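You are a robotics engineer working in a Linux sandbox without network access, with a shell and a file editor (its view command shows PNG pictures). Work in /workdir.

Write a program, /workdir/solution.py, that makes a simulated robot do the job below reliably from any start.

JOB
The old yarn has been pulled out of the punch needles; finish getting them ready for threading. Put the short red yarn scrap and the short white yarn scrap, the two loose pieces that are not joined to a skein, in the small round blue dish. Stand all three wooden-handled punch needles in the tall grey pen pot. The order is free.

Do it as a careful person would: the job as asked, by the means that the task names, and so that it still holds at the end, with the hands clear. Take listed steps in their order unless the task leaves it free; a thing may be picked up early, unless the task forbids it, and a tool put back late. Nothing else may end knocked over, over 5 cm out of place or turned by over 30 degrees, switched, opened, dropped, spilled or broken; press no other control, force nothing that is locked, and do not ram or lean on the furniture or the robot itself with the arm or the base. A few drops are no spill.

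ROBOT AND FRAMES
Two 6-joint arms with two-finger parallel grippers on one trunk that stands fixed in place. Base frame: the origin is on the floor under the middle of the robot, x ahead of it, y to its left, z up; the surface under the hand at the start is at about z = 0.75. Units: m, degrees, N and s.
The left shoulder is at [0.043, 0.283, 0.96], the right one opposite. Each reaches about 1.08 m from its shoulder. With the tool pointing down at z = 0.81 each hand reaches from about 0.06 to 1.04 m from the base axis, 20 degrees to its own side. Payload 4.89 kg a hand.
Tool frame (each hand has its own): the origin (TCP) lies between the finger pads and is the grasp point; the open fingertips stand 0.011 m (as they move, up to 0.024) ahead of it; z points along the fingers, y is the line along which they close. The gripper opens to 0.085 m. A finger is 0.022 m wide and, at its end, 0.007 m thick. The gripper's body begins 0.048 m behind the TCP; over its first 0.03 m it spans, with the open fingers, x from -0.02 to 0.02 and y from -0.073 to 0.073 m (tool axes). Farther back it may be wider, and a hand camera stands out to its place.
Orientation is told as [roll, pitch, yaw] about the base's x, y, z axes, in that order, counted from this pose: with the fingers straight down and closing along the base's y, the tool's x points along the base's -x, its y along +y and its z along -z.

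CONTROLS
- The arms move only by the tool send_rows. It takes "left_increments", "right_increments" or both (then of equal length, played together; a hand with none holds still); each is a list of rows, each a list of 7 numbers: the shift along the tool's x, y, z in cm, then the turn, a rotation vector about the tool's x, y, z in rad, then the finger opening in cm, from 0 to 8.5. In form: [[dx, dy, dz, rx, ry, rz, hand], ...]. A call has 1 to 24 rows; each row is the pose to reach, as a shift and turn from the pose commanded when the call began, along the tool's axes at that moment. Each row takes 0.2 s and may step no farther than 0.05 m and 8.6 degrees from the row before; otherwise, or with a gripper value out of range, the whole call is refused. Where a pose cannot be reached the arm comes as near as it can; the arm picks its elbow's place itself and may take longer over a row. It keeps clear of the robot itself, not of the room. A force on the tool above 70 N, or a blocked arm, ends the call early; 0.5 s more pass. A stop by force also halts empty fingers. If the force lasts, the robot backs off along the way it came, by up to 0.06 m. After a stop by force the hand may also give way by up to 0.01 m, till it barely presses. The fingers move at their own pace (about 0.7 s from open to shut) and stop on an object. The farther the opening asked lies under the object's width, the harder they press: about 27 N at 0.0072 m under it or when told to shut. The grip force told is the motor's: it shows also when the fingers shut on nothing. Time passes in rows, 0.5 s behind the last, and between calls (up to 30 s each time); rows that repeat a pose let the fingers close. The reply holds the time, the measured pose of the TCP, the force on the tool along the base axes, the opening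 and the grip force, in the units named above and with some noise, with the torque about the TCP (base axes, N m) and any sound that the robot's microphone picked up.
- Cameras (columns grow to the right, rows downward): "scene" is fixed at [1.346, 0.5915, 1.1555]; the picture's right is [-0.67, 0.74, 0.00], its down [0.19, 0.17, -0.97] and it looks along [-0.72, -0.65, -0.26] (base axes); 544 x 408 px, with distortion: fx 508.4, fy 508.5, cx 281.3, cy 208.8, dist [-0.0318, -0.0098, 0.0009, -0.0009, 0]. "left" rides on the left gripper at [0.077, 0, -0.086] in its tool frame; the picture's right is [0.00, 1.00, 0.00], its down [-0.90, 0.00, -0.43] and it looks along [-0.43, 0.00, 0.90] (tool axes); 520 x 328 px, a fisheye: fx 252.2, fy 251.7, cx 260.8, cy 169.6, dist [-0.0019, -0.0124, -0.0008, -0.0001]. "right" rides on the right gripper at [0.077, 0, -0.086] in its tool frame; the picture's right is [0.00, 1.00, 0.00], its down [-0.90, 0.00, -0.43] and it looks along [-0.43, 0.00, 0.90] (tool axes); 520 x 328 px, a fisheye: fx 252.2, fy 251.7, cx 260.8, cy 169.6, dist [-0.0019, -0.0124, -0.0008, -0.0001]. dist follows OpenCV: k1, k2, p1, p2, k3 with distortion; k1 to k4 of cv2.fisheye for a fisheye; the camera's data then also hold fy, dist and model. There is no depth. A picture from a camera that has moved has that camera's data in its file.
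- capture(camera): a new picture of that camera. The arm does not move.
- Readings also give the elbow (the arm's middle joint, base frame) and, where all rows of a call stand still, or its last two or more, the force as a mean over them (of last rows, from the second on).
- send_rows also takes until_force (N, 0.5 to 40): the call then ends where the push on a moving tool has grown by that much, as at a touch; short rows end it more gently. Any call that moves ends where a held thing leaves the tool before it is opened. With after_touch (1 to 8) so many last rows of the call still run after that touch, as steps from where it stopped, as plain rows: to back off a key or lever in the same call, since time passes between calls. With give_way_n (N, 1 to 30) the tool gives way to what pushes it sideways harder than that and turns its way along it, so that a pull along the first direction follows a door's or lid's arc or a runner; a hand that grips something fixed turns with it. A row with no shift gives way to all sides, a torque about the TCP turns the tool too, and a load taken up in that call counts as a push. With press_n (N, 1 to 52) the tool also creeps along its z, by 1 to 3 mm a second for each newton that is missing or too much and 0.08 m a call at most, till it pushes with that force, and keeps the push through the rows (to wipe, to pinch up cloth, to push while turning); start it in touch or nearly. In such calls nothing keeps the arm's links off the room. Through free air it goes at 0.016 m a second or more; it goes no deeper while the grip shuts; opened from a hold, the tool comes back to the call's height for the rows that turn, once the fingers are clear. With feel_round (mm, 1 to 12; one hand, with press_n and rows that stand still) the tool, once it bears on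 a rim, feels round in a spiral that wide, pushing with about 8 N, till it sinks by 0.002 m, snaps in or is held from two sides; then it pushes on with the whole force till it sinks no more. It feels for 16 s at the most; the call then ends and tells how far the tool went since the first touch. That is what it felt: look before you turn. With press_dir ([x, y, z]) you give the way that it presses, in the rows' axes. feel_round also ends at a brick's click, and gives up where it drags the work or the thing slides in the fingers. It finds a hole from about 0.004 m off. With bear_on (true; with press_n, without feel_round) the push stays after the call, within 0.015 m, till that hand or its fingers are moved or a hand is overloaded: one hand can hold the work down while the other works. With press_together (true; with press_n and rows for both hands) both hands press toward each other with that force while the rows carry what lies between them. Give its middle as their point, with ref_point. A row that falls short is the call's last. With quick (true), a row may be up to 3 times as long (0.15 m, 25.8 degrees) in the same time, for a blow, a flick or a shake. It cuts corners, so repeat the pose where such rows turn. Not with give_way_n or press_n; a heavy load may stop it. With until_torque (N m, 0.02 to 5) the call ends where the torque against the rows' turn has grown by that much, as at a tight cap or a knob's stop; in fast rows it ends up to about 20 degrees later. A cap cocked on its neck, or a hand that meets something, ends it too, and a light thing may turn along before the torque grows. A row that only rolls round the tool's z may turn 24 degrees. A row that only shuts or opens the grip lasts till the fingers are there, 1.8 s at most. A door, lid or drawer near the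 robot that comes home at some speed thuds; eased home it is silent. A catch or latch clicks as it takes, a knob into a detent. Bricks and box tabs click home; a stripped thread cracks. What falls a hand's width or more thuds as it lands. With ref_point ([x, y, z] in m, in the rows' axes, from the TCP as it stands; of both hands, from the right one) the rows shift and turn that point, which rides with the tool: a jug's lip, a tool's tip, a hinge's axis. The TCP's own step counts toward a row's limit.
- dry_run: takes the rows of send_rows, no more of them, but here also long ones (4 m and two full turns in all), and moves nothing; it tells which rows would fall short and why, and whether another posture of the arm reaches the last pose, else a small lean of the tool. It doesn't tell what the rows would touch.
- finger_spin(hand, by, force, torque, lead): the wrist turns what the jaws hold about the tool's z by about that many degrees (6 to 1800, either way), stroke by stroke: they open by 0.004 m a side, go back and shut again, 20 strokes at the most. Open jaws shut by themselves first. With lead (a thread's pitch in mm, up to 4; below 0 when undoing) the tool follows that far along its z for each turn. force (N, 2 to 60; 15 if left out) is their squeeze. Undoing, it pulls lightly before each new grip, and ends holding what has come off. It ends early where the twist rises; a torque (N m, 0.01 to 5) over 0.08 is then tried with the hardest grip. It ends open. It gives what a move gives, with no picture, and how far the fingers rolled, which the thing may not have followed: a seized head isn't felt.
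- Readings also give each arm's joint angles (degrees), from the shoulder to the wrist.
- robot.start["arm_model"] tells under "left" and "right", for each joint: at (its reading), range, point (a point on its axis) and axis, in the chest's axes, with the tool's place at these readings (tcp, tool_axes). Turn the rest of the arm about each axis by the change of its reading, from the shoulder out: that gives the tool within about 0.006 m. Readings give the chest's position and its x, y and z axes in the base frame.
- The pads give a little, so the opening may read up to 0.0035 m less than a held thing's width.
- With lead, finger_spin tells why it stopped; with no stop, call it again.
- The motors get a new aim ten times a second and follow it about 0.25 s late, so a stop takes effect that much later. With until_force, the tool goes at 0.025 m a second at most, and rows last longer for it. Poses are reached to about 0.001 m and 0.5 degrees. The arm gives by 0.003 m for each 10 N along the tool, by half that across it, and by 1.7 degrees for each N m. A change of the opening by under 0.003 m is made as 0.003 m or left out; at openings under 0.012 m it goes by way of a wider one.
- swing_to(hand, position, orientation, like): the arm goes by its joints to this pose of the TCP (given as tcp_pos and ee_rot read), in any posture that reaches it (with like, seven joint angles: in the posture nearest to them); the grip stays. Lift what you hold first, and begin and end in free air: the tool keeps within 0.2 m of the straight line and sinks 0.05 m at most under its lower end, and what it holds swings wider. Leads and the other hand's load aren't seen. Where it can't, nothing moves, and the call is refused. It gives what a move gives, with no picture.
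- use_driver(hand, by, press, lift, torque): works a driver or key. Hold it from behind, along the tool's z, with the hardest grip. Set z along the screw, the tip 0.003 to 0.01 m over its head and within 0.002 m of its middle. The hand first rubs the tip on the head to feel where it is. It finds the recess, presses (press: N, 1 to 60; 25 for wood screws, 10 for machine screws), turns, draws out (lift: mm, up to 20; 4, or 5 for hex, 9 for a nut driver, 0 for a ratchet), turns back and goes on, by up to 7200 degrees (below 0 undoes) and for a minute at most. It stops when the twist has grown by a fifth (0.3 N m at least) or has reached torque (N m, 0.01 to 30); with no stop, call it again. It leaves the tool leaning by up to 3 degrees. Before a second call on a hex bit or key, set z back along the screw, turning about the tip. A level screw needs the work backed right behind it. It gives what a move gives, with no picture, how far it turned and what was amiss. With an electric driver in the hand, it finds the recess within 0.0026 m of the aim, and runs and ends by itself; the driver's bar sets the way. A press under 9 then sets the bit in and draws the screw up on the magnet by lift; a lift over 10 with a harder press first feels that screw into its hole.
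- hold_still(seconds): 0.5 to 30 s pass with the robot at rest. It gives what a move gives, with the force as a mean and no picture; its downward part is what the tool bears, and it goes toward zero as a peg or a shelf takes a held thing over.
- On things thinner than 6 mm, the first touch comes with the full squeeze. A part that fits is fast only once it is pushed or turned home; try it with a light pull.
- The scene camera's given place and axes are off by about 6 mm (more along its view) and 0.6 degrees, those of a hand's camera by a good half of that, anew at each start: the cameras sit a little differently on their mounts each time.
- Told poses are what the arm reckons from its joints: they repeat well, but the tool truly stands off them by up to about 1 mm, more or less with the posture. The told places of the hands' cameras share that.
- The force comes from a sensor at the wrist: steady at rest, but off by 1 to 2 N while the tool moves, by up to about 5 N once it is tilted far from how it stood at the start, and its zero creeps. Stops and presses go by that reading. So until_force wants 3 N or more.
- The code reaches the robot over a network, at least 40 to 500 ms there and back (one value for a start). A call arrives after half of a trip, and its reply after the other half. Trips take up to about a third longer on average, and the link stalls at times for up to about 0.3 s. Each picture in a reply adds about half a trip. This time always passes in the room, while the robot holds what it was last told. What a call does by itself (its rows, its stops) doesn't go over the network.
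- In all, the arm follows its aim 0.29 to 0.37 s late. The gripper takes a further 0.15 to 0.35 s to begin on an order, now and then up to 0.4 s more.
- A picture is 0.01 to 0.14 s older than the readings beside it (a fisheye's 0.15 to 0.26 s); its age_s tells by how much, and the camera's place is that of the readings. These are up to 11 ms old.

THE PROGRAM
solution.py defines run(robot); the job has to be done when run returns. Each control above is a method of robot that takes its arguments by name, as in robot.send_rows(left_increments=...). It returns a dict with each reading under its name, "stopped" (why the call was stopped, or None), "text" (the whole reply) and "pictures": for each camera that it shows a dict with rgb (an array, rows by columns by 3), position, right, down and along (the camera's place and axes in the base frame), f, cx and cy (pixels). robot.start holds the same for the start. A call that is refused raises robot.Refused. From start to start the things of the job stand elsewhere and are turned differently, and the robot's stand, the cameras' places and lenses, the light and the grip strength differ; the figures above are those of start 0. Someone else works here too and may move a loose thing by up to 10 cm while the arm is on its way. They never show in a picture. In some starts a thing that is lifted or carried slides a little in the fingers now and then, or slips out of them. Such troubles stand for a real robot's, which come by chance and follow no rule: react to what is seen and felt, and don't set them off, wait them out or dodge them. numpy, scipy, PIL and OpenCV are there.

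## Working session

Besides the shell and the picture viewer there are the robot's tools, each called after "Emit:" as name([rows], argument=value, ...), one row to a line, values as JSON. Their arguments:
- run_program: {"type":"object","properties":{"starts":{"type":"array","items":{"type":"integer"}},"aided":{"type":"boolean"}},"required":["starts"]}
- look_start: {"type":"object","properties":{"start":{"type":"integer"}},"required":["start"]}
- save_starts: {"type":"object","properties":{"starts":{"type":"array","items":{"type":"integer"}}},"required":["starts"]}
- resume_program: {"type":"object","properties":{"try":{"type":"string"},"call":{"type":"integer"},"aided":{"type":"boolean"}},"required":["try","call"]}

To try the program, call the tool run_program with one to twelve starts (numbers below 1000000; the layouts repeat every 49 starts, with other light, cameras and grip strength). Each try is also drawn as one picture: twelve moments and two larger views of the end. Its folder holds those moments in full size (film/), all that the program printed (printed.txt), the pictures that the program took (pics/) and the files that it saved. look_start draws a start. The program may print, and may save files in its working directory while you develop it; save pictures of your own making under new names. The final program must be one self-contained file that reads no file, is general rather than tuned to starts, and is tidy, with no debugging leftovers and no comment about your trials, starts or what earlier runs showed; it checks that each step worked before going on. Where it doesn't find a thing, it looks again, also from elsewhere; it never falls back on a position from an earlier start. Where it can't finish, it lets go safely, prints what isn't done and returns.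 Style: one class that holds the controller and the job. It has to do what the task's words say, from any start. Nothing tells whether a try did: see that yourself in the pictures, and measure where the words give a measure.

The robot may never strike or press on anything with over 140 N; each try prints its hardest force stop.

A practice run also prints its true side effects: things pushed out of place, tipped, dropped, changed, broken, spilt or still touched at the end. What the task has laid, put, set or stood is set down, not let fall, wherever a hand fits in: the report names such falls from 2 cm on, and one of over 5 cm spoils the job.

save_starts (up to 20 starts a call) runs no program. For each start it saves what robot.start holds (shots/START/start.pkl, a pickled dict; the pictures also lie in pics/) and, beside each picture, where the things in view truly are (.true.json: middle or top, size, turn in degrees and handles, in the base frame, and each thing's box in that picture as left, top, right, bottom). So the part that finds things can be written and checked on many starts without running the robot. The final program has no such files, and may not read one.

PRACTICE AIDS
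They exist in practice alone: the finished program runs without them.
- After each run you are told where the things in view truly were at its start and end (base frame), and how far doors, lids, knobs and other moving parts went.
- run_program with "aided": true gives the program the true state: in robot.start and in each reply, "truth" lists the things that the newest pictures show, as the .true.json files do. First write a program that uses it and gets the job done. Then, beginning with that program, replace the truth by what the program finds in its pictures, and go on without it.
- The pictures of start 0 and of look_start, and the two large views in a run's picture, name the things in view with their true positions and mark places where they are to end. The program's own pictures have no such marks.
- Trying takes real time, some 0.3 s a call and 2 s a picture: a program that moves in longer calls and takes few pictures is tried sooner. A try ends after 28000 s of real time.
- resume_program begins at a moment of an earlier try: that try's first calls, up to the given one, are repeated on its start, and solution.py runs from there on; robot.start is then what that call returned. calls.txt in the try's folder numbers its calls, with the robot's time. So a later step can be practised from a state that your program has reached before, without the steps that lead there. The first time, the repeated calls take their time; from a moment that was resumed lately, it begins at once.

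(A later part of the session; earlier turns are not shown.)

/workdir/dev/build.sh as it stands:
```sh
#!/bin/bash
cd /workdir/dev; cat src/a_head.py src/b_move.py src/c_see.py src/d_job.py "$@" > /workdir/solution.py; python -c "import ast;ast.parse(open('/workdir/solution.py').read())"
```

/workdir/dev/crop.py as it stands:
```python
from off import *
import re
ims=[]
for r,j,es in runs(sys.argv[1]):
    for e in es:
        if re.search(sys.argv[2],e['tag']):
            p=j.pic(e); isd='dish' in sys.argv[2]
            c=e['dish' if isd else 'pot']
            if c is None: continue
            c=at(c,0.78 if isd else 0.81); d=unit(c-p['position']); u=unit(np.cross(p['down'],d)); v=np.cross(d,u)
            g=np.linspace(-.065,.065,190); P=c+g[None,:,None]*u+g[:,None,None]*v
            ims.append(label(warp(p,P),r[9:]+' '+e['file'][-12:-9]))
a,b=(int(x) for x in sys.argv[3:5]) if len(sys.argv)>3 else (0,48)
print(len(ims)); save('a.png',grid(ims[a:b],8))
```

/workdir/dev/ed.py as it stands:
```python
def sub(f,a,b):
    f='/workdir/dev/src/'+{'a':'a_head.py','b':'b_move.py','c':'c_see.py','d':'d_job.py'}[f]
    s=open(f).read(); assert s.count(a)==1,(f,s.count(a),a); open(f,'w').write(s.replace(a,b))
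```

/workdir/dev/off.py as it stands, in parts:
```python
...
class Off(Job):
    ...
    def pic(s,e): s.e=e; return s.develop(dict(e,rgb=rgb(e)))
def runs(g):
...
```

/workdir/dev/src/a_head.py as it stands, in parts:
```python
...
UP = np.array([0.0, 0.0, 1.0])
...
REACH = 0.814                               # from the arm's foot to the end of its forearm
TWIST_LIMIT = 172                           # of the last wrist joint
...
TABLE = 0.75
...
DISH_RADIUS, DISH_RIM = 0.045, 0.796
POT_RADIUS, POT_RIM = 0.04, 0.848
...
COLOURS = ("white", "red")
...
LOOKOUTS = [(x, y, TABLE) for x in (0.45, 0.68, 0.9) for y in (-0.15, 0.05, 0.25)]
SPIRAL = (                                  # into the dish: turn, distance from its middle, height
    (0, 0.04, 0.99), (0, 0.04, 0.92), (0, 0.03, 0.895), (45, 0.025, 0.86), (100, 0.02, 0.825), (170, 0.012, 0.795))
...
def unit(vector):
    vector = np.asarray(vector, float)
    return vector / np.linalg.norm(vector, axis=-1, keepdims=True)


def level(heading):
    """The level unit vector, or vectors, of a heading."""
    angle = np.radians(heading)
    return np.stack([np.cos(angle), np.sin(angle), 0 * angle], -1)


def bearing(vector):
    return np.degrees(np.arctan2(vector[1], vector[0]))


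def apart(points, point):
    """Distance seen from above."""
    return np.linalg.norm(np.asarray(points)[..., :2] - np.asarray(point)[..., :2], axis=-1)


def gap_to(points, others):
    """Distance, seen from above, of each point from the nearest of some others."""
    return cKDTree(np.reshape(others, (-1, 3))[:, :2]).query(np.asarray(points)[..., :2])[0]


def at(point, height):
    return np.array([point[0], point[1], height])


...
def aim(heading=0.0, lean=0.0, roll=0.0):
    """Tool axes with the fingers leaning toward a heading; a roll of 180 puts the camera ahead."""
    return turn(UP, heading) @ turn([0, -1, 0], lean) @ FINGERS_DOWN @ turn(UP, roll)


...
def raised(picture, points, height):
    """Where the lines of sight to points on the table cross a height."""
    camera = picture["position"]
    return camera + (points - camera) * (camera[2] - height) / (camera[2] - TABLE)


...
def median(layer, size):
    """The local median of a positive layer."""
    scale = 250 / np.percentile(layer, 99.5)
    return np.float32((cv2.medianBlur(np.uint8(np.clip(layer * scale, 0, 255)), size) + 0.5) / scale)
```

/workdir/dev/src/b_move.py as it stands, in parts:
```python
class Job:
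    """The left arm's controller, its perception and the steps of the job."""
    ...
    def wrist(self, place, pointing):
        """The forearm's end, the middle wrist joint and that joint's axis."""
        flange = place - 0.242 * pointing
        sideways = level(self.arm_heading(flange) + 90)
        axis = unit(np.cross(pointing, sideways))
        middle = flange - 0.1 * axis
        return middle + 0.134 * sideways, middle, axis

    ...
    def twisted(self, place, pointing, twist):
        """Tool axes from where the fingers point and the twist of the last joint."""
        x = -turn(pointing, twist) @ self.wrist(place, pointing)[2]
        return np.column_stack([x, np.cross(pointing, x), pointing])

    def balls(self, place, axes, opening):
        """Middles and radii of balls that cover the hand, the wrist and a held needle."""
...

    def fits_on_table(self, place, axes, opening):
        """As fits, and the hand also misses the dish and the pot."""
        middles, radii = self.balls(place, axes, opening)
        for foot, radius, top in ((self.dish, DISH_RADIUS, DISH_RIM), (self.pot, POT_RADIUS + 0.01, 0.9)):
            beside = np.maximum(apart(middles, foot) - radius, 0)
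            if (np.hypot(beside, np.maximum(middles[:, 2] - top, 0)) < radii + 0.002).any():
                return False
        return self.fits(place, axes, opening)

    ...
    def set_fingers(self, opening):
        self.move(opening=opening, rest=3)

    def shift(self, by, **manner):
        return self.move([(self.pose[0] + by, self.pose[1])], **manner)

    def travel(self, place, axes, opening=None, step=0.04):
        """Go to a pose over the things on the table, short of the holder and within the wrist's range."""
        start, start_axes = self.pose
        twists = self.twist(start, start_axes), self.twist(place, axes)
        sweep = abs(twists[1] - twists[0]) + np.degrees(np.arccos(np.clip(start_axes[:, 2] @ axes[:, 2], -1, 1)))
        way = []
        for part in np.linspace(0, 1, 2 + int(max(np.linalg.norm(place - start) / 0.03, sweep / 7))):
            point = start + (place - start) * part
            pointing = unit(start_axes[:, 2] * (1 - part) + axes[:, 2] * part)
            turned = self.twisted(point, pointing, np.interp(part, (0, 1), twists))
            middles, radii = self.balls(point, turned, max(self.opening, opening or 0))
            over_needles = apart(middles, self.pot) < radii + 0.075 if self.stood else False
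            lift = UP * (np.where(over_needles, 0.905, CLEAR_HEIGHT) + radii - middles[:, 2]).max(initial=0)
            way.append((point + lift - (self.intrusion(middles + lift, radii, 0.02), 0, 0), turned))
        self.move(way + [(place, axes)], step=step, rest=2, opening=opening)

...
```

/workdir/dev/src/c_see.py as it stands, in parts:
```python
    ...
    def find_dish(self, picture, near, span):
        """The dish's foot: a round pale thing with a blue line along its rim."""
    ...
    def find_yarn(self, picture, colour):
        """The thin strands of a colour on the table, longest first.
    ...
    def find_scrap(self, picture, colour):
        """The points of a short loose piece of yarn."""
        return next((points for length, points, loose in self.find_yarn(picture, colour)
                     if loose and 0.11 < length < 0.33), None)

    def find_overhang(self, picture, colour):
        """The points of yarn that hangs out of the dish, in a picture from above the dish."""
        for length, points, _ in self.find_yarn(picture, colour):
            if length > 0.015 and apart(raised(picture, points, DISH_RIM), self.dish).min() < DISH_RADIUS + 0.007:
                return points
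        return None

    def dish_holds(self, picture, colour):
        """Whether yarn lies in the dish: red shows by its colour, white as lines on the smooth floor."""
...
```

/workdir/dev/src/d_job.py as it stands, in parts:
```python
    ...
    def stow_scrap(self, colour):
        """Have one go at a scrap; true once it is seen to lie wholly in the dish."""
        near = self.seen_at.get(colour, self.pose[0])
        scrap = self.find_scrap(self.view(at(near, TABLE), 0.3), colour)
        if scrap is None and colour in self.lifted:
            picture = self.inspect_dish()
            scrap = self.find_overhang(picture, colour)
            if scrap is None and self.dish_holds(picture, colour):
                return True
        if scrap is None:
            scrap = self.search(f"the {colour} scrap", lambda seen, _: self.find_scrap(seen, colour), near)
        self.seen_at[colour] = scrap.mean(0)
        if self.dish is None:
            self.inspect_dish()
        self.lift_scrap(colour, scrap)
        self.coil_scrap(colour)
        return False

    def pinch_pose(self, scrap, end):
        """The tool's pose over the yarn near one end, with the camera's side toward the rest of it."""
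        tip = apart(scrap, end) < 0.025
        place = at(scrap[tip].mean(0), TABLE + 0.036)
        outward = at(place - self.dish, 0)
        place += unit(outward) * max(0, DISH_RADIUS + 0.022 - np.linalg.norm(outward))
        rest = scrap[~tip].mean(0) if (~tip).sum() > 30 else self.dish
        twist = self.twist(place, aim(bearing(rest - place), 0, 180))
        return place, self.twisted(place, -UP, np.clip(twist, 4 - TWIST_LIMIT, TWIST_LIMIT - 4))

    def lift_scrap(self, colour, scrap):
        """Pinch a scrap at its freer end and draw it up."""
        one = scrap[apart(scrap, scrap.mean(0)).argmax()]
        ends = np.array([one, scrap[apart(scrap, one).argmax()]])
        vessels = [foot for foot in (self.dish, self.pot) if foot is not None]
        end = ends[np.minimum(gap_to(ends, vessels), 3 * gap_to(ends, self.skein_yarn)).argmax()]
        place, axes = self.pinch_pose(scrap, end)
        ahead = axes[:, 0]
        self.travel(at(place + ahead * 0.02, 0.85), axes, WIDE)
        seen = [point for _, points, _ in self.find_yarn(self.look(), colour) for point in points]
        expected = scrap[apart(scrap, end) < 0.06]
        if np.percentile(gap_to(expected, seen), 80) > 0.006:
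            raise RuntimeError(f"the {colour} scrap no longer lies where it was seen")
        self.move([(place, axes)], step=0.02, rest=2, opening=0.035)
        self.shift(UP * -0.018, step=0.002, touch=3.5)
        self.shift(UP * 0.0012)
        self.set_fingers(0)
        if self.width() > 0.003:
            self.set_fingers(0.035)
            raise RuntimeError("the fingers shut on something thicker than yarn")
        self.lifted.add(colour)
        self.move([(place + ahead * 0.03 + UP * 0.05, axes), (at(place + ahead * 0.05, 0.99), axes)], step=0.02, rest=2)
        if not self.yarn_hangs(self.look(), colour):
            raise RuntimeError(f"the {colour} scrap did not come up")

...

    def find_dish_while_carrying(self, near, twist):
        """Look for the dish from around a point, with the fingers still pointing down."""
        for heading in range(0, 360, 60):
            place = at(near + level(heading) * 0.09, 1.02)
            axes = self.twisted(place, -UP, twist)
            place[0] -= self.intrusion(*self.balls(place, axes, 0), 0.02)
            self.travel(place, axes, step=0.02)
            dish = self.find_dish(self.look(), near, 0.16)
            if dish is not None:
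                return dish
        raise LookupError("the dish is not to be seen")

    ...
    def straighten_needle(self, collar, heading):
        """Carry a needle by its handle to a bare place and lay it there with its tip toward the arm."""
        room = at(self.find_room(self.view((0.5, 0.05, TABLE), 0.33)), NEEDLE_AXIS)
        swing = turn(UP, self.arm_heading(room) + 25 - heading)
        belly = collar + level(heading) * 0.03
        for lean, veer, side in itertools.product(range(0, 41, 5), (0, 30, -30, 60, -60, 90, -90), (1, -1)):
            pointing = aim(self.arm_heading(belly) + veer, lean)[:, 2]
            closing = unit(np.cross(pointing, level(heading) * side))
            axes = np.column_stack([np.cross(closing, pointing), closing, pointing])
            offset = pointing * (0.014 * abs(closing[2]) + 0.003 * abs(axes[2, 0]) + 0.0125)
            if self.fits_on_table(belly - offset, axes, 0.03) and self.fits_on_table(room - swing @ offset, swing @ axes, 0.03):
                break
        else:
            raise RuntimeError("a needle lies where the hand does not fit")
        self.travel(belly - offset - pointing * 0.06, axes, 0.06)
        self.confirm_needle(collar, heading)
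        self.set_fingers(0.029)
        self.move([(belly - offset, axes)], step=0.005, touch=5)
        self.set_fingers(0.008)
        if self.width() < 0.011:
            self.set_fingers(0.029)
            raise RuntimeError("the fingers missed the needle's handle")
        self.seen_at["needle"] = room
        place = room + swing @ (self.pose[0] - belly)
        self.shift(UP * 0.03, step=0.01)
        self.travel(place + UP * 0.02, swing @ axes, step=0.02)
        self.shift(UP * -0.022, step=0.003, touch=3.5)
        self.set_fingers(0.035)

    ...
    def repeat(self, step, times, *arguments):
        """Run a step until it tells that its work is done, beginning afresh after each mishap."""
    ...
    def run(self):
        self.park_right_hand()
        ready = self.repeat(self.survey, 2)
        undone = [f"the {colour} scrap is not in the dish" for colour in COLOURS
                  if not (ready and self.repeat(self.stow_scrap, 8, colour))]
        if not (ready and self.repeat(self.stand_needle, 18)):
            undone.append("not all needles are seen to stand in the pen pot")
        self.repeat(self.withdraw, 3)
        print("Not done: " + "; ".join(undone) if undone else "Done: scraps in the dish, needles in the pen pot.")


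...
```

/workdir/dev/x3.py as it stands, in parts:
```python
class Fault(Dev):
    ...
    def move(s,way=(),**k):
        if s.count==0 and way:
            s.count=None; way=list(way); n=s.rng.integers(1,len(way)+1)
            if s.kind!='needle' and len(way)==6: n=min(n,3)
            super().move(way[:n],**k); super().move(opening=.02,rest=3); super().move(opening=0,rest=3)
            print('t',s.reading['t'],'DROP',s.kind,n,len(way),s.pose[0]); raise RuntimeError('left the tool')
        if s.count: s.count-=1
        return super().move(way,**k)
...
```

```bash
cd /workdir/dev; cp -r src src_bak1; python - <<'E'
from ed import *
sub('b','''    def fits_on_table(self, place, axes, opening):
        """As fits, and the hand also misses the dish and the pot."""
        middles, radii = self.balls(place, axes, opening)
        for foot, radius, top in ((self.dish, DISH_RADIUS, DISH_RIM), (self.pot, POT_RADIUS + 0.01, 0.9)):
            beside =''','''    def within_reach(self, place, axes):
        """A pose, drawn toward the arm's foot if it lies too far out."""
        arm = self.wrist(place, axes[:, 2])[0] - self.foot
        return place - unit(at(arm, 0)) * max(0, np.linalg.norm(arm) - REACH), axes

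    def fits_on_table(self, place, axes, opening):
        """As fits, and the hand also misses the dish and the pot."""
        middles, radii = self.balls(place, axes, opening)
        for foot, radius, top in ((self.dish, DISH_RADIUS, DISH_RIM), (self.pot, POT_RADIUS + 0.01, 0.9)):
            if foot is None:
                continue
            beside =''')
sub('b','''        self.move(way + [(place, axes)], step=step, rest=2, opening=opening)''','''        self.move([self.within_reach(*pose) for pose in way + [(place, axes)]], step=step, rest=2, opening=opening)''')
sub('c','''        """The points of yarn that hangs out of the dish, in a picture from above the dish."""
        for length, points, _ in self.find_yarn(picture, colour):
            if length > 0.015 and apart(raised(picture, points, DISH_RIM), self.dish).min() < DISH_RADIUS + 0.007:
                return points
        return None''','''        """The heading at which yarn hangs out of the dish, in a picture from above the dish."""
        for length, points, _ in self.find_yarn(picture, colour):
            points = raised(picture, points, DISH_RIM)
            beyond = apart(points, self.dish) - DISH_RADIUS
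            if length > 0.015 and beyond.min() < 0.007:
                return bearing(points[beyond < 0.02].mean(0) - self.dish)
        return None''')
sub('d','''            scrap = self.find_overhang(picture, colour)
            if scrap is None and self.dish_holds(picture, colour):
                return True
''','''            overhang = self.find_overhang(picture, colour)
            if overhang is not None:
                self.tuck_scrap(overhang)
                return False
            if self.dish_holds(picture, colour):
                return True
''')
sub('d','''    def pinch_pose(self, scrap, end):
        """The tool's pose over the yarn near one end, with the camera's side toward the rest of it."""
        tip = apart(scrap, end) < 0.025
        place = at(scrap[tip].mean(0), TABLE + 0.036)
        outward = at(place - self.dish, 0)
        place += unit(outward) * max(0, DISH_RADIUS + 0.022 - np.linalg.norm(outward))
        rest = scrap[~tip].mean(0) if (~tip).sum() > 30 else self.dish
        twist = self.twist(place, aim(bearing(rest - place), 0, 180))
        return place, self.twisted(place, -UP, np.clip(twist, 4 - TWIST_LIMIT, TWIST_LIMIT - 4))

    def lift_scrap(self, colour, scrap):
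        """Pinch a scrap at its freer end and draw it up."""
        one = scrap[apart(scrap, scrap.mean(0)).argmax()]
        ends = np.array([one, scrap[apart(scrap, one).argmax()]])
        vessels = [foot for foot in (self.dish, self.pot) if foot is not None]
        end = ends[np.minimum(gap_to(ends, vessels), 3 * gap_to(ends, self.skein_yarn)).argmax()]
        place, axes = self.pinch_pose(scrap, end)
        ahead = axes[:, 0]
''','''    def pinch_pose(self, scrap):
        """The tool's pose over a scrap's freer end, with the camera's side toward the rest of it."""
        one = scrap[apart(scrap, scrap.mean(0)).argmax()]
        ends = np.array([one, scrap[apart(scrap, one).argmax()]])
        freedom = np.minimum(apart(ends, self.dish), 3 * gap_to(ends, self.skein_yarn))
        for end, veer in itertools.product(ends[np.argsort(-freedom)], VEERS):
            place = at(scrap[apart(scrap, end) < 0.025].mean(0), TABLE + 0.036)
            twist = self.twist(place, aim(bearing(scrap.mean(0) - place) + veer, 0, 180))
            axes = self.twisted(place, -UP, np.clip(twist, 4 - TWIST_LIMIT, TWIST_LIMIT - 4))
            if self.fits_on_table(place - UP * 0.012, axes, 0.035):
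                return place, axes
        raise RuntimeError("a scrap lies where the hand does not fit")

    def lift_scrap(self, colour, scrap):
        """Pinch a scrap against the table near one end and draw it up."""
        place, axes = self.pinch_pose(scrap)
        ahead = axes[:, 0]
''')
sub('d','expected = scrap[apart(scrap, end) < 0.06]','expected = scrap[apart(scrap, place) < 0.035]')
sub('d','''self.move([(place + ahead * 0.03 + UP * 0.05, axes), (at(''','''self.move([(place + UP * 0.04, axes), (at(''')
sub('d','''    def find_dish_while_carrying(''','''    def tuck_scrap(self, heading):
        """Pinch yarn that hangs out of the dish, just outside the rim, and lay that part inside."""
        outside, inside = (self.dish + level(heading) * radius for radius in (DISH_RADIUS + 0.015, -0.008))
        axes = min((aim(heading, 0, roll) for roll in (0, 180)), key=lambda axes: abs(self.twist(outside, axes)))
        self.travel(at(outside, 0.84), axes, 0.035)
        self.move([(at(outside, 0.805), axes)], step=0.005, touch=3.5)
        self.set_fingers(0)
        self.move([(at(outside, 0.83), axes), (at(inside, 0.83), axes), (at(inside, 0.788), axes)], step=0.008)
        self.set_fingers(0.018)
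        self.shift(UP * 0.07, step=0.015)

    def find_dish_while_carrying(''')
sub('d','(0, 30, -30, 60, -60, 90, -90), (1, -1))','VEERS, (1, -1))')
sub('a','''SPIRAL = (  ''','''VEERS = (0, 30, -30, 60, -60, 90, -90)      # turns of the hand to try where it does not fit
SPIRAL = (  ''')
E
cat > x4.py <<'E'

class Yarn(Fault):
    def stand_needle(s): return True
    def lift_scrap(s,colour,scrap):
        Job.lift_scrap(s,colour,scrap); s.arm(colour,int(s.rng.random()<.8))
    def tuck_scrap(s,h): print('t',s.reading['t'],'tuck',h); super().tuck_scrap(h)
Dev=Yarn
E
./build.sh wrap.py x3.py x4.py
```

```text
(no output)
```

Emit:
run_program(starts=[398,399,400,401,403,406,407,408], aided=true)

```text
start 398: the program ran to its end; ended at 161 s after 72 calls; force stops 0; side effects: none; picture: runs/021_start398/film.png
truly, at the start (base frame, m): white yarn scrap middle [0.392, -0.101, 0.753]; dish for yarn ends middle [0.545, -0.082, 0.773], turned 1.0 degrees; red yarn scrap middle [0.402, 0.016, 0.753]; punch needle middle [0.801, -0.117, 0.764], turned 171.0 degrees; pen pot middle [0.868, 0.108, 0.799], turned 73.0 degrees; punch needle middle [0.799, -0.086, 0.764], turned 168.0 degrees; punch needle middle [0.792, -0.051, 0.764], turned 170.0 degrees; yarn skein middle [0.564, 0.3, 0.79], turned 90.0 degrees; embroidery frame middle [0.795, -0.429, 0.787], turned 90.0 degrees; yarn skein middle [0.689, 0.33, 0.79], turned 90.0 degrees; red yarn middle [0.595, 0.111, 0.753]
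truly, at the end (base frame, m): white yarn scrap middle [0.555, -0.082, 0.769]; dish for yarn ends middle [0.545, -0.082, 0.773], turned 1.0 degrees; red yarn scrap middle [0.557, -0.09, 0.775]; punch needle middle [0.801, -0.117, 0.764], turned 171.0 degrees; pen pot middle [0.868, 0.108, 0.799], turned 73.0 degrees; punch needle middle [0.799, -0.086, 0.764], turned 168.0 degrees; punch needle middle [0.792, -0.051, 0.764], turned 170.0 degrees; yarn skein middle [0.564, 0.3, 0.79], turned 90.0 degrees; red yarn middle [0.595, 0.111, 0.753]; yarn skein middle [0.689, 0.33, 0.79], turned 90.0 degrees; embroidery frame middle [0.795, -0.429, 0.787], turned 90.0 degrees
truly, parts that move: phone holder's jaw slides from 0 (shut) to 20 (open) mm: -0 at the start, -0 to -0 on the way, -0 at the end
t 50.9 DROP white 2 6 [ 0.5061 -0.0843  0.92  ]
Trying again: left the tool
t 57.6 tuck 175.75429971538426
MOVED white yarn scrap [0.507, -0.083, 0.77] [0.55, -0.088, 0.771] None None t 87.4 11 stow_scrap
t 115.5 DROP red 7 8 [ 0.5068 -0.0742  0.99  ]
Trying again: left the tool
t 122.8 tuck 177.73196463719506
MOVED red yarn scrap [0.514, -0.076, 0.774] [0.557, -0.09, 0.775] None None t 152.6 18 stow_scrap
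Done: scraps in the dish, needles in the pen pot.

start 399: the program ran to its end; ended at 167 s after 72 calls; force stops 0; side effects: none; picture: runs/021_start399/film.png
truly, at the start (base frame, m): white yarn scrap middle [0.442, -0.051, 0.753]; dish for yarn ends middle [0.612, -0.048, 0.773], turned 68.0 degrees; red yarn scrap middle [0.452, 0.066, 0.753]; punch needle middle [0.851, -0.067, 0.764], turned 171.0 degrees; pen pot middle [1.018, 0.142, 0.799], turned 88.0 degrees; punch needle middle [0.849, -0.036, 0.764], turned 168.0 degrees; punch needle middle [0.842, -0.001, 0.764], turned 170.0 degrees; yarn skein middle [0.614, 0.35, 0.79], turned 90.0 degrees; red yarn middle [0.645, 0.161, 0.753]; yarn skein middle [0.739, 0.38, 0.79], turned 90.0 degrees; black yarn middle [0.862, 0.246, 0.754]; phone holder's jaw middle [1.019, 0.201, 1.034], slid to -0.0 (shut 0.0, open 0.02)
truly, at the end (base frame, m): white yarn scrap middle [0.612, -0.044, 0.762]; dish for yarn ends middle [0.612, -0.048, 0.773], turned 68.0 degrees; red yarn scrap middle [0.616, -0.049, 0.776]; punch needle middle [0.851, -0.067, 0.764], turned 171.0 degrees; pen pot middle [1.018, 0.142, 0.799], turned 88.0 degrees; punch needle middle [0.849, -0.036, 0.764], turned 168.0 degrees; punch needle middle [0.842, -0.001, 0.764], turned 170.0 degrees; yarn skein middle [0.614, 0.35, 0.79], turned 90.0 degrees; red yarn middle [0.645, 0.161, 0.753]; yarn skein middle [0.739, 0.38, 0.79], turned 90.0 degrees
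truly, parts that move: phone holder's jaw slides from 0 (shut) to 20 (open) mm: -0 at the start, -0 to -0 on the way, -0 at the end
t 50.5 DROP white 3 6 [ 0.582  -0.0486  0.895 ]
Trying again: left the tool
t 57.9 tuck -171.22832939196942
t 122.2 DROP red 3 6 [ 0.5832 -0.0407  0.895 ]
Trying again: left the tool
t 129.7 tuck 152.01864057061158
MOVED red yarn scrap [0.586, -0.032, 0.775] [0.616, -0.049, 0.776] None None t 158.9 18 stow_scrap
Done: scraps in the dish, needles in the pen pot.

start 400: the program ran to its end; ended at 191 s after 72 calls; force stops 0; side effects: none; picture: runs/021_start400/film.png
truly, at the start (base frame, m): white yarn scrap middle [0.392, -0.001, 0.753]; dish for yarn ends middle [0.539, 0.082, 0.773], turned 104.0 degrees; red yarn scrap middle [0.402, 0.116, 0.753]; punch needle middle [0.801, -0.017, 0.764], turned 171.0 degrees; pen pot middle [0.958, 0.103, 0.799], turned 116.0 degrees; punch needle middle [0.799, 0.014, 0.764], turned 168.0 degrees; punch needle middle [0.792, 0.049, 0.764], turned 170.0 degrees; yarn skein middle [0.564, 0.4, 0.79], turned 90.0 degrees; red yarn middle [0.595, 0.211, 0.753]; yarn skein middle [0.689, 0.43, 0.79], turned 90.0 degrees
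truly, at the end (base frame, m): white yarn scrap middle [0.537, 0.084, 0.761]; dish for yarn ends middle [0.539, 0.082, 0.773], turned 104.0 degrees; red yarn scrap middle [0.551, 0.078, 0.771]; punch needle middle [0.801, -0.017, 0.764], turned 171.0 degrees; pen pot middle [0.958, 0.103, 0.799], turned 116.0 degrees; punch needle middle [0.799, 0.014, 0.764], turned 168.0 degrees; punch needle middle [0.792, 0.049, 0.764], turned 170.0 degrees; red yarn middle [0.595, 0.211, 0.753]; yarn skein middle [0.564, 0.4, 0.79], turned 90.0 degrees; yarn skein middle [0.689, 0.43, 0.79], turned 90.0 degrees
truly, parts that move: phone holder's jaw slides from 0 (shut) to 20 (open) mm: -0 at the start, -0 to -0 on the way, -0 at the end
t 58.8 DROP white 3 6 [0.5113 0.0795 0.895 ]
Trying again: left the tool
t 67.2 tuck -137.58153727647976
MOVED white yarn scrap [0.517, 0.057, 0.771] [0.54, 0.084, 0.771] None None t 103.3 10 stow_scrap
t 141.2 DROP red 3 6 [0.5115 0.0876 0.895 ]
Trying again: left the tool
t 149.4 tuck 153.98436449502327
Done: scraps in the dish, needles in the pen pot.

start 401: the program ran to its end; ended at 169 s after 72 calls; force stops 0; side effects: none; picture: runs/021_start401/film.png
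truly, at the start (base frame, m): white yarn scrap middle [0.492, -0.001, 0.753]; dish for yarn ends middle [0.649, -0.009, 0.773], turned 20.0 degrees; red yarn scrap middle [0.502, 0.116, 0.753]; punch needle middle [0.901, -0.017, 0.764], turned 171.0 degrees; pen pot middle [0.961, 0.172, 0.799], turned 125.0 degrees; punch needle middle [0.899, 0.014, 0.764], turned 168.0 degrees; punch needle middle [0.892, 0.049, 0.764], turned 170.0 degrees; yarn skein middle [0.664, 0.4, 0.79], turned 90.0 degrees; red yarn middle [0.695, 0.211, 0.753]; yarn skein middle [0.789, 0.43, 0.79], turned 90.0 degrees; black yarn middle [0.912, 0.296, 0.754]; phone holder's jaw middle [1.069, 0.251, 1.034], slid to -0.0 (shut 0.0, open 0.02)
truly, at the end (base frame, m): white yarn scrap middle [0.647, -0.005, 0.761]; dish for yarn ends middle [0.649, -0.009, 0.773], turned 20.0 degrees; red yarn scrap middle [0.652, 0.002, 0.766]; punch needle middle [0.901, -0.017, 0.764], turned 171.0 degrees; pen pot middle [0.961, 0.172, 0.799], turned 125.0 degrees; punch needle middle [0.899, 0.014, 0.764], turned 168.0 degrees; punch needle middle [0.892, 0.049, 0.764], turned 170.0 degrees; red yarn middle [0.695, 0.211, 0.753]; yarn skein middle [0.664, 0.4, 0.79], turned 90.0 degrees
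truly, parts that move: phone holder's jaw slides from 0 (shut) to 20 (open) mm: -0 at the start, -0 to -0 on the way, -0 at the end
t 51.8 DROP white 3 6 [ 0.62   -0.0076  0.895 ]
Trying again: left the tool
t 59.2 tuck -156.32631192890977
t 123.5 DROP red 3 6 [ 0.6212 -0.0029  0.895 ]
Trying again: left the tool
t 131.3 tuck 175.08570535619177
Done: scraps in the dish, needles in the pen pot.

start 403: the program ran to its end; ended at 354 s after 138 calls; force stops 0; side effects: none; picture: runs/021_start403/film.png
truly, at the start (base frame, m): white yarn scrap middle [0.492, -0.051, 0.753]; dish for yarn ends middle [0.713, -0.047, 0.773], turned 46.0 degrees; red yarn scrap middle [0.502, 0.066, 0.753]; punch needle middle [0.901, -0.067, 0.764], turned 171.0 degrees; pen pot middle [1.034, 0.083, 0.799], turned 135.0 degrees; punch needle middle [0.899, -0.036, 0.764], turned 168.0 degrees; punch needle middle [0.892, -0.001, 0.764], turned 170.0 degrees; yarn skein middle [0.664, 0.35, 0.79], turned 90.0 degrees; yarn skein middle [0.789, 0.38, 0.79], turned 90.0 degrees; red yarn middle [0.695, 0.161, 0.753]; embroidery frame middle [0.895, -0.38, 0.787], turned 90.0 degrees
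truly, at the end (base frame, m): white yarn scrap middle [0.715, -0.043, 0.769]; dish for yarn ends middle [0.713, -0.047, 0.773], turned 46.0 degrees; red yarn scrap middle [0.627, 0.013, 0.755]; punch needle middle [0.901, -0.067, 0.764], turned 171.0 degrees; pen pot middle [1.034, 0.083, 0.799], turned 135.0 degrees; punch needle middle [0.899, -0.036, 0.764], turned 168.0 degrees; punch needle middle [0.892, -0.001, 0.764], turned 170.0 degrees; yarn skein middle [0.664, 0.35, 0.79], turned 90.0 degrees; red yarn middle [0.695, 0.161, 0.753]
truly, parts that move: phone holder's jaw slides from 0 (shut) to 20 (open) mm: -0 at the start, -0 to -0 on the way, -0 at the end
t 52.2 DROP white 3 6 [ 0.6837 -0.0478  0.895 ]
Trying again: left the tool
t 60.2 tuck -152.38644766172203
MOVED white yarn scrap [0.684, -0.066, 0.77] [0.716, -0.044, 0.77] None None t 92.0 10 stow_scrap
t 121.8 DROP red 7 10 [ 0.6276 -0.0127  0.99  ]
Trying again: left the tool
t 129.9 tuck 160.08161862080058
t 162.9 tuck 160.03607179661114
t 195.4 tuck 153.08494679762222
t 227.5 tuck 160.0530840990565
t 260.1 tuck 160.2020455628279
t 292.5 tuck 160.16377531939565
t 325.0 tuck 160.07844220700255
Not done: the red scrap is not in the dish

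start 406: the program ran to its end; ended at 161 s after 70 calls; force stops 0; side effects: none; picture: runs/021_start406/film.png
truly, at the start (base frame, m): white yarn scrap middle [0.492, -0.051, 0.753]; dish for yarn ends middle [0.652, -0.008, 0.773], turned -161.0 degrees; red yarn scrap middle [0.502, 0.066, 0.753]; punch needle middle [0.901, -0.067, 0.764], turned 171.0 degrees; pen pot middle [1.028, 0.145, 0.799], turned 7.0 degrees; punch needle middle [0.899, -0.036, 0.764], turned 168.0 degrees; punch needle middle [0.892, -0.001, 0.764], turned 170.0 degrees; yarn skein middle [0.664, 0.35, 0.79], turned 90.0 degrees; red yarn middle [0.695, 0.161, 0.753]; yarn skein middle [0.789, 0.38, 0.79], turned 90.0 degrees
truly, at the end (base frame, m): white yarn scrap middle [0.649, -0.005, 0.762]; dish for yarn ends middle [0.652, -0.008, 0.773], turned -161.0 degrees; red yarn scrap middle [0.653, 0.006, 0.77]; punch needle middle [0.901, -0.067, 0.764], turned 171.0 degrees; pen pot middle [1.028, 0.145, 0.799], turned 7.0 degrees; punch needle middle [0.899, -0.036, 0.764], turned 168.0 degrees; punch needle middle [0.892, -0.001, 0.764], turned 170.0 degrees; yarn skein middle [0.664, 0.35, 0.79], turned 90.0 degrees; red yarn middle [0.695, 0.161, 0.753]
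truly, parts that move: phone holder's jaw slides from 0 (shut) to 20 (open) mm: -0 at the start, -0 to -0 on the way, -0 at the end
t 49.9 DROP white 3 6 [ 0.6234 -0.0081  0.895 ]
Trying again: left the tool
t 57.1 tuck -155.249775542941
MOVED white yarn scrap [0.622, -0.024, 0.77] [0.654, -0.008, 0.769] None None t 88.5 10 stow_scrap
t 116.8 DROP red 7 7 [ 0.6133 -0.0006  0.99  ]
Trying again: left the tool
t 123.8 tuck 175.3665354198112
Done: scraps in the dish, needles in the pen pot.

start 407: the program ran to its end; ended at 186 s after 75 calls; force stops 0; side effects: none; picture: runs/021_start407/film.png
truly, at the start (base frame, m): white yarn scrap middle [0.442, -0.101, 0.753]; dish for yarn ends middle [0.585, -0.043, 0.773], turned 1.0 degrees; red yarn scrap middle [0.452, 0.016, 0.753]; punch needle middle [0.851, -0.117, 0.764], turned 171.0 degrees; pen pot middle [0.897, 0.076, 0.799], turned -136.0 degrees; punch needle middle [0.849, -0.086, 0.764], turned 168.0 degrees; punch needle middle [0.842, -0.051, 0.764], turned 170.0 degrees; yarn skein middle [0.614, 0.3, 0.79], turned 90.0 degrees; red yarn middle [0.645, 0.111, 0.753]; yarn skein middle [0.739, 0.33, 0.79], turned 90.0 degrees
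truly, at the end (base frame, m): white yarn scrap middle [0.59, -0.037, 0.771]; dish for yarn ends middle [0.585, -0.043, 0.773], turned 1.0 degrees; red yarn scrap middle [0.583, -0.039, 0.763]; punch needle middle [0.851, -0.117, 0.764], turned 171.0 degrees; pen pot middle [0.897, 0.076, 0.799], turned -136.0 degrees; punch needle middle [0.849, -0.086, 0.764], turned 168.0 degrees; punch needle middle [0.842, -0.051, 0.764], turned 170.0 degrees; yarn skein middle [0.614, 0.3, 0.79], turned 90.0 degrees; red yarn middle [0.645, 0.111, 0.753]; yarn skein middle [0.739, 0.33, 0.79], turned 90.0 degrees
truly, parts that move: phone holder's jaw slides from 0 (shut) to 20 (open) mm: -0 at the start, -0 to -0 on the way, -0 at the end
t 55.3 DROP white 2 6 [ 0.5455 -0.046   0.92  ]
Trying again: left the tool
t 63.0 tuck -162.810717137688
MOVED white yarn scrap [0.554, -0.054, 0.771] [0.59, -0.039, 0.772] None None t 96.0 10 stow_scrap
t 126.3 DROP red 2 7 [0.4597 0.0072 0.99  ]
Trying again: left the tool
Done: scraps in the dish, needles in the pen pot.

start 408: the program ran to its end; ended at 394 s after 138 calls; force stops 0; side effects: none; picture: runs/021_start408/film.png
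truly, at the start (base frame, m): white yarn scrap middle [0.442, -0.051, 0.753]; dish for yarn ends middle [0.679, -0.001, 0.773], turned -32.0 degrees; red yarn scrap middle [0.452, 0.066, 0.753]; punch needle middle [0.851, -0.067, 0.764], turned 171.0 degrees; pen pot middle [0.819, 0.122, 0.799], turned -61.0 degrees; punch needle middle [0.849, -0.036, 0.764], turned 168.0 degrees; punch needle middle [0.842, -0.001, 0.764], turned 170.0 degrees; red yarn middle [0.645, 0.161, 0.753]; yarn skein middle [0.614, 0.35, 0.79], turned 90.0 degrees; yarn skein middle [0.739, 0.38, 0.79], turned 90.0 degrees
truly, at the end (base frame, m): white yarn scrap middle [0.677, 0.011, 0.77]; dish for yarn ends middle [0.679, -0.001, 0.773], turned -32.0 degrees; red yarn scrap middle [0.57, 0.036, 0.753]; punch needle middle [0.851, -0.067, 0.764], turned 171.0 degrees; pen pot middle [0.819, 0.122, 0.799], turned -61.0 degrees; punch needle middle [0.849, -0.036, 0.764], turned 168.0 degrees; punch needle middle [0.842, -0.001, 0.764], turned 170.0 degrees; yarn skein middle [0.614, 0.35, 0.79], turned 90.0 degrees; red yarn middle [0.645, 0.161, 0.753]; yarn skein middle [0.739, 0.38, 0.79], turned 90.0 degrees
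truly, parts that move: phone holder's jaw slides from 0 (shut) to 20 (open) mm: -0 at the start, -0 to -0 on the way, -0 at the end
t 57.5 DROP white 3 6 [ 0.6513 -0.0063  0.895 ]
Trying again: left the tool
t 66.5 tuck -163.01235554004225
MOVED white yarn scrap [0.639, -0.011, 0.773] [0.681, 0.002, 0.773] None None t 99.9 10 stow_scrap
t 134.1 DROP red 6 10 [0.5645 0.0273 0.99  ]
Trying again: left the tool
t 142.6 tuck 173.2317371793254
t 179.2 tuck 172.8057400242117
t 215.7 tuck 173.23210370281257
t 252.2 tuck 173.01935965361085
t 288.8 tuck 172.7438542196234
t 325.3 tuck 173.59814183726783
t 361.9 tuck 172.77969094445828
Not done: the red scrap is not in the dish
```

```bash
cd /workdir/dev; python - <<'E'
from ed import *
sub('c','''"""The heading at which yarn hangs out of the dish, in a picture from above the dish."""''','''"""Where yarn seems to hang out over the dish's rim, in a picture from above the dish."""''')
sub('c','''return bearing(points[beyond < 0.02].mean(0) - self.dish)''','''return points[beyond < 0.02].mean(0)''')
sub('d','''                self.tuck_scrap(overhang)
                return False
''','''                self.seen_at[colour] = overhang
                if apart(overhang, near) < 0.03:    # else it may just lie beside the dish: look there first
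                    self.tuck_scrap(bearing(overhang - self.dish))
                return False
''')
sub('d','self.repeat(self.stow_scrap, 8, colour)','self.repeat(self.stow_scrap, 10, colour)')
E
sed -i 's/int(s.rng.random()<.8)/int(s.rng.random()<.0)/' x4.py
sed -i "s/if s.kind!='needle' and len(way)==6: n=min(n,3)/if s.kind!='needle': n=min(n,3) if k.get('step')==.012 else max(n,len(way)-1-n%4)/" x3.py
./build.sh wrap.py x3.py x4.py; python crop.py '021_*' inspect_dish
```

```text
41
```

View /workdir/view/a.png

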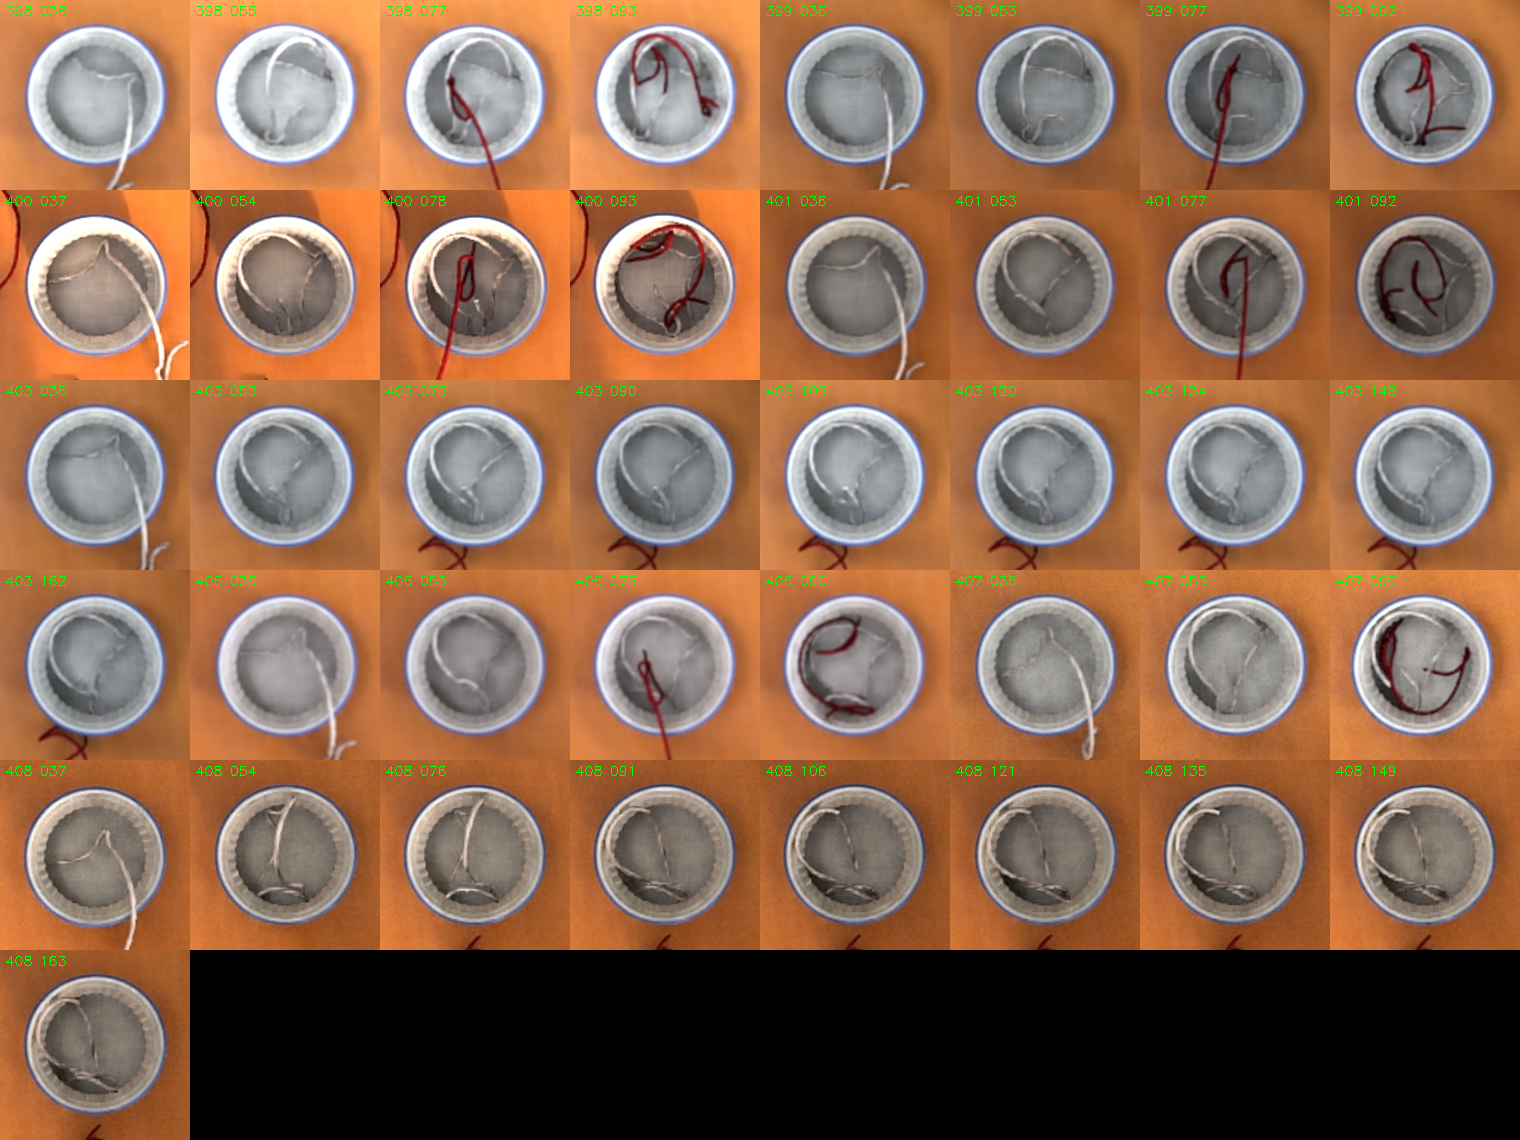

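```bash
cd /workdir/dev; python - <<'E'
from ed import *
sub('d','''            overhang = self.find_overhang(picture, colour)
            if overhang is not None:
                self.seen_at[colour] = overhang
                if apart(overhang, near) < 0.03:    # else it may just lie beside the dish: look there first
                    self.tuck_scrap(bearing(overhang - self.dish))
                return False
            if self.dish_holds(picture, colour):
                return True
''','''            if self.dish_holds(picture, colour):
                overhang = self.find_overhang(picture)
                if overhang is not None:
                    self.tuck_scrap(overhang)
                return overhang is None
''')
sub('c','''    def find_overhang(self, picture, colour):
        """Where yarn seems to hang out over the dish's rim, in a picture from above the dish."""
        for length, points, _ in self.find_yarn(picture, colour):
            points = raised(picture, points, DISH_RIM)
            beyond = apart(points, self.dish) - DISH_RADIUS
            if length > 0.015 and beyond.min() < 0.007:
                return points[beyond < 0.02].mean(0)
''','''    def find_overhang(self, picture):
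        """The heading at which yarn hangs out over the dish's rim, in a picture from above the dish."""
        for colour in self.lifted:
            for length, points, _ in self.find_yarn(picture, colour):
                points = raised(picture, points, DISH_RIM)
                beyond = apart(points, self.dish) - DISH_RADIUS
                if length > 0.015 and beyond.min() < 0.007:
                    return bearing(points[beyond < 0.02].mean(0) - self.dish)
''')
E
cat > t27.py <<'E'
from off import *
n=0
for g in('010_*','012_*','017_*','018_*','019_*'):
    for r,j,es in runs(g):
        far,near=j.pic(es[2]),j.pic(es[3]); sc=j.find_scrap(near,'red')
        if sc is None: continue
        st=[]
        for e in es[2:4]: st+=[p for L,p,_ in j.find_yarn(j.pic(e),'red') if L>.07 and np.median(gap_to(p,sc))>.02]
        j.skein_yarn=[q for p in st for q in p]; j.lifted=set(COLOURS)
        for e in es:
            if e['tag'].startswith('inspect_dish') and e['dish'] is not None:
                p=j.pic(e); j.dish=j.find_dish(p,e['dish'],.03); j.pot=e['pot']
                if j.dish is None: continue
                o=j.find_overhang(p); n+=1
                if o is not None: print(r,e['t'],o)
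print(n)
E
python t27.py; ./build.sh wrap.py x3.py x4.py
```

```text
010_start106 76.7 59.59628139355536
010_start106 127.0 59.60124224869282
012_start155 70.8 59.089315627494564
96
```

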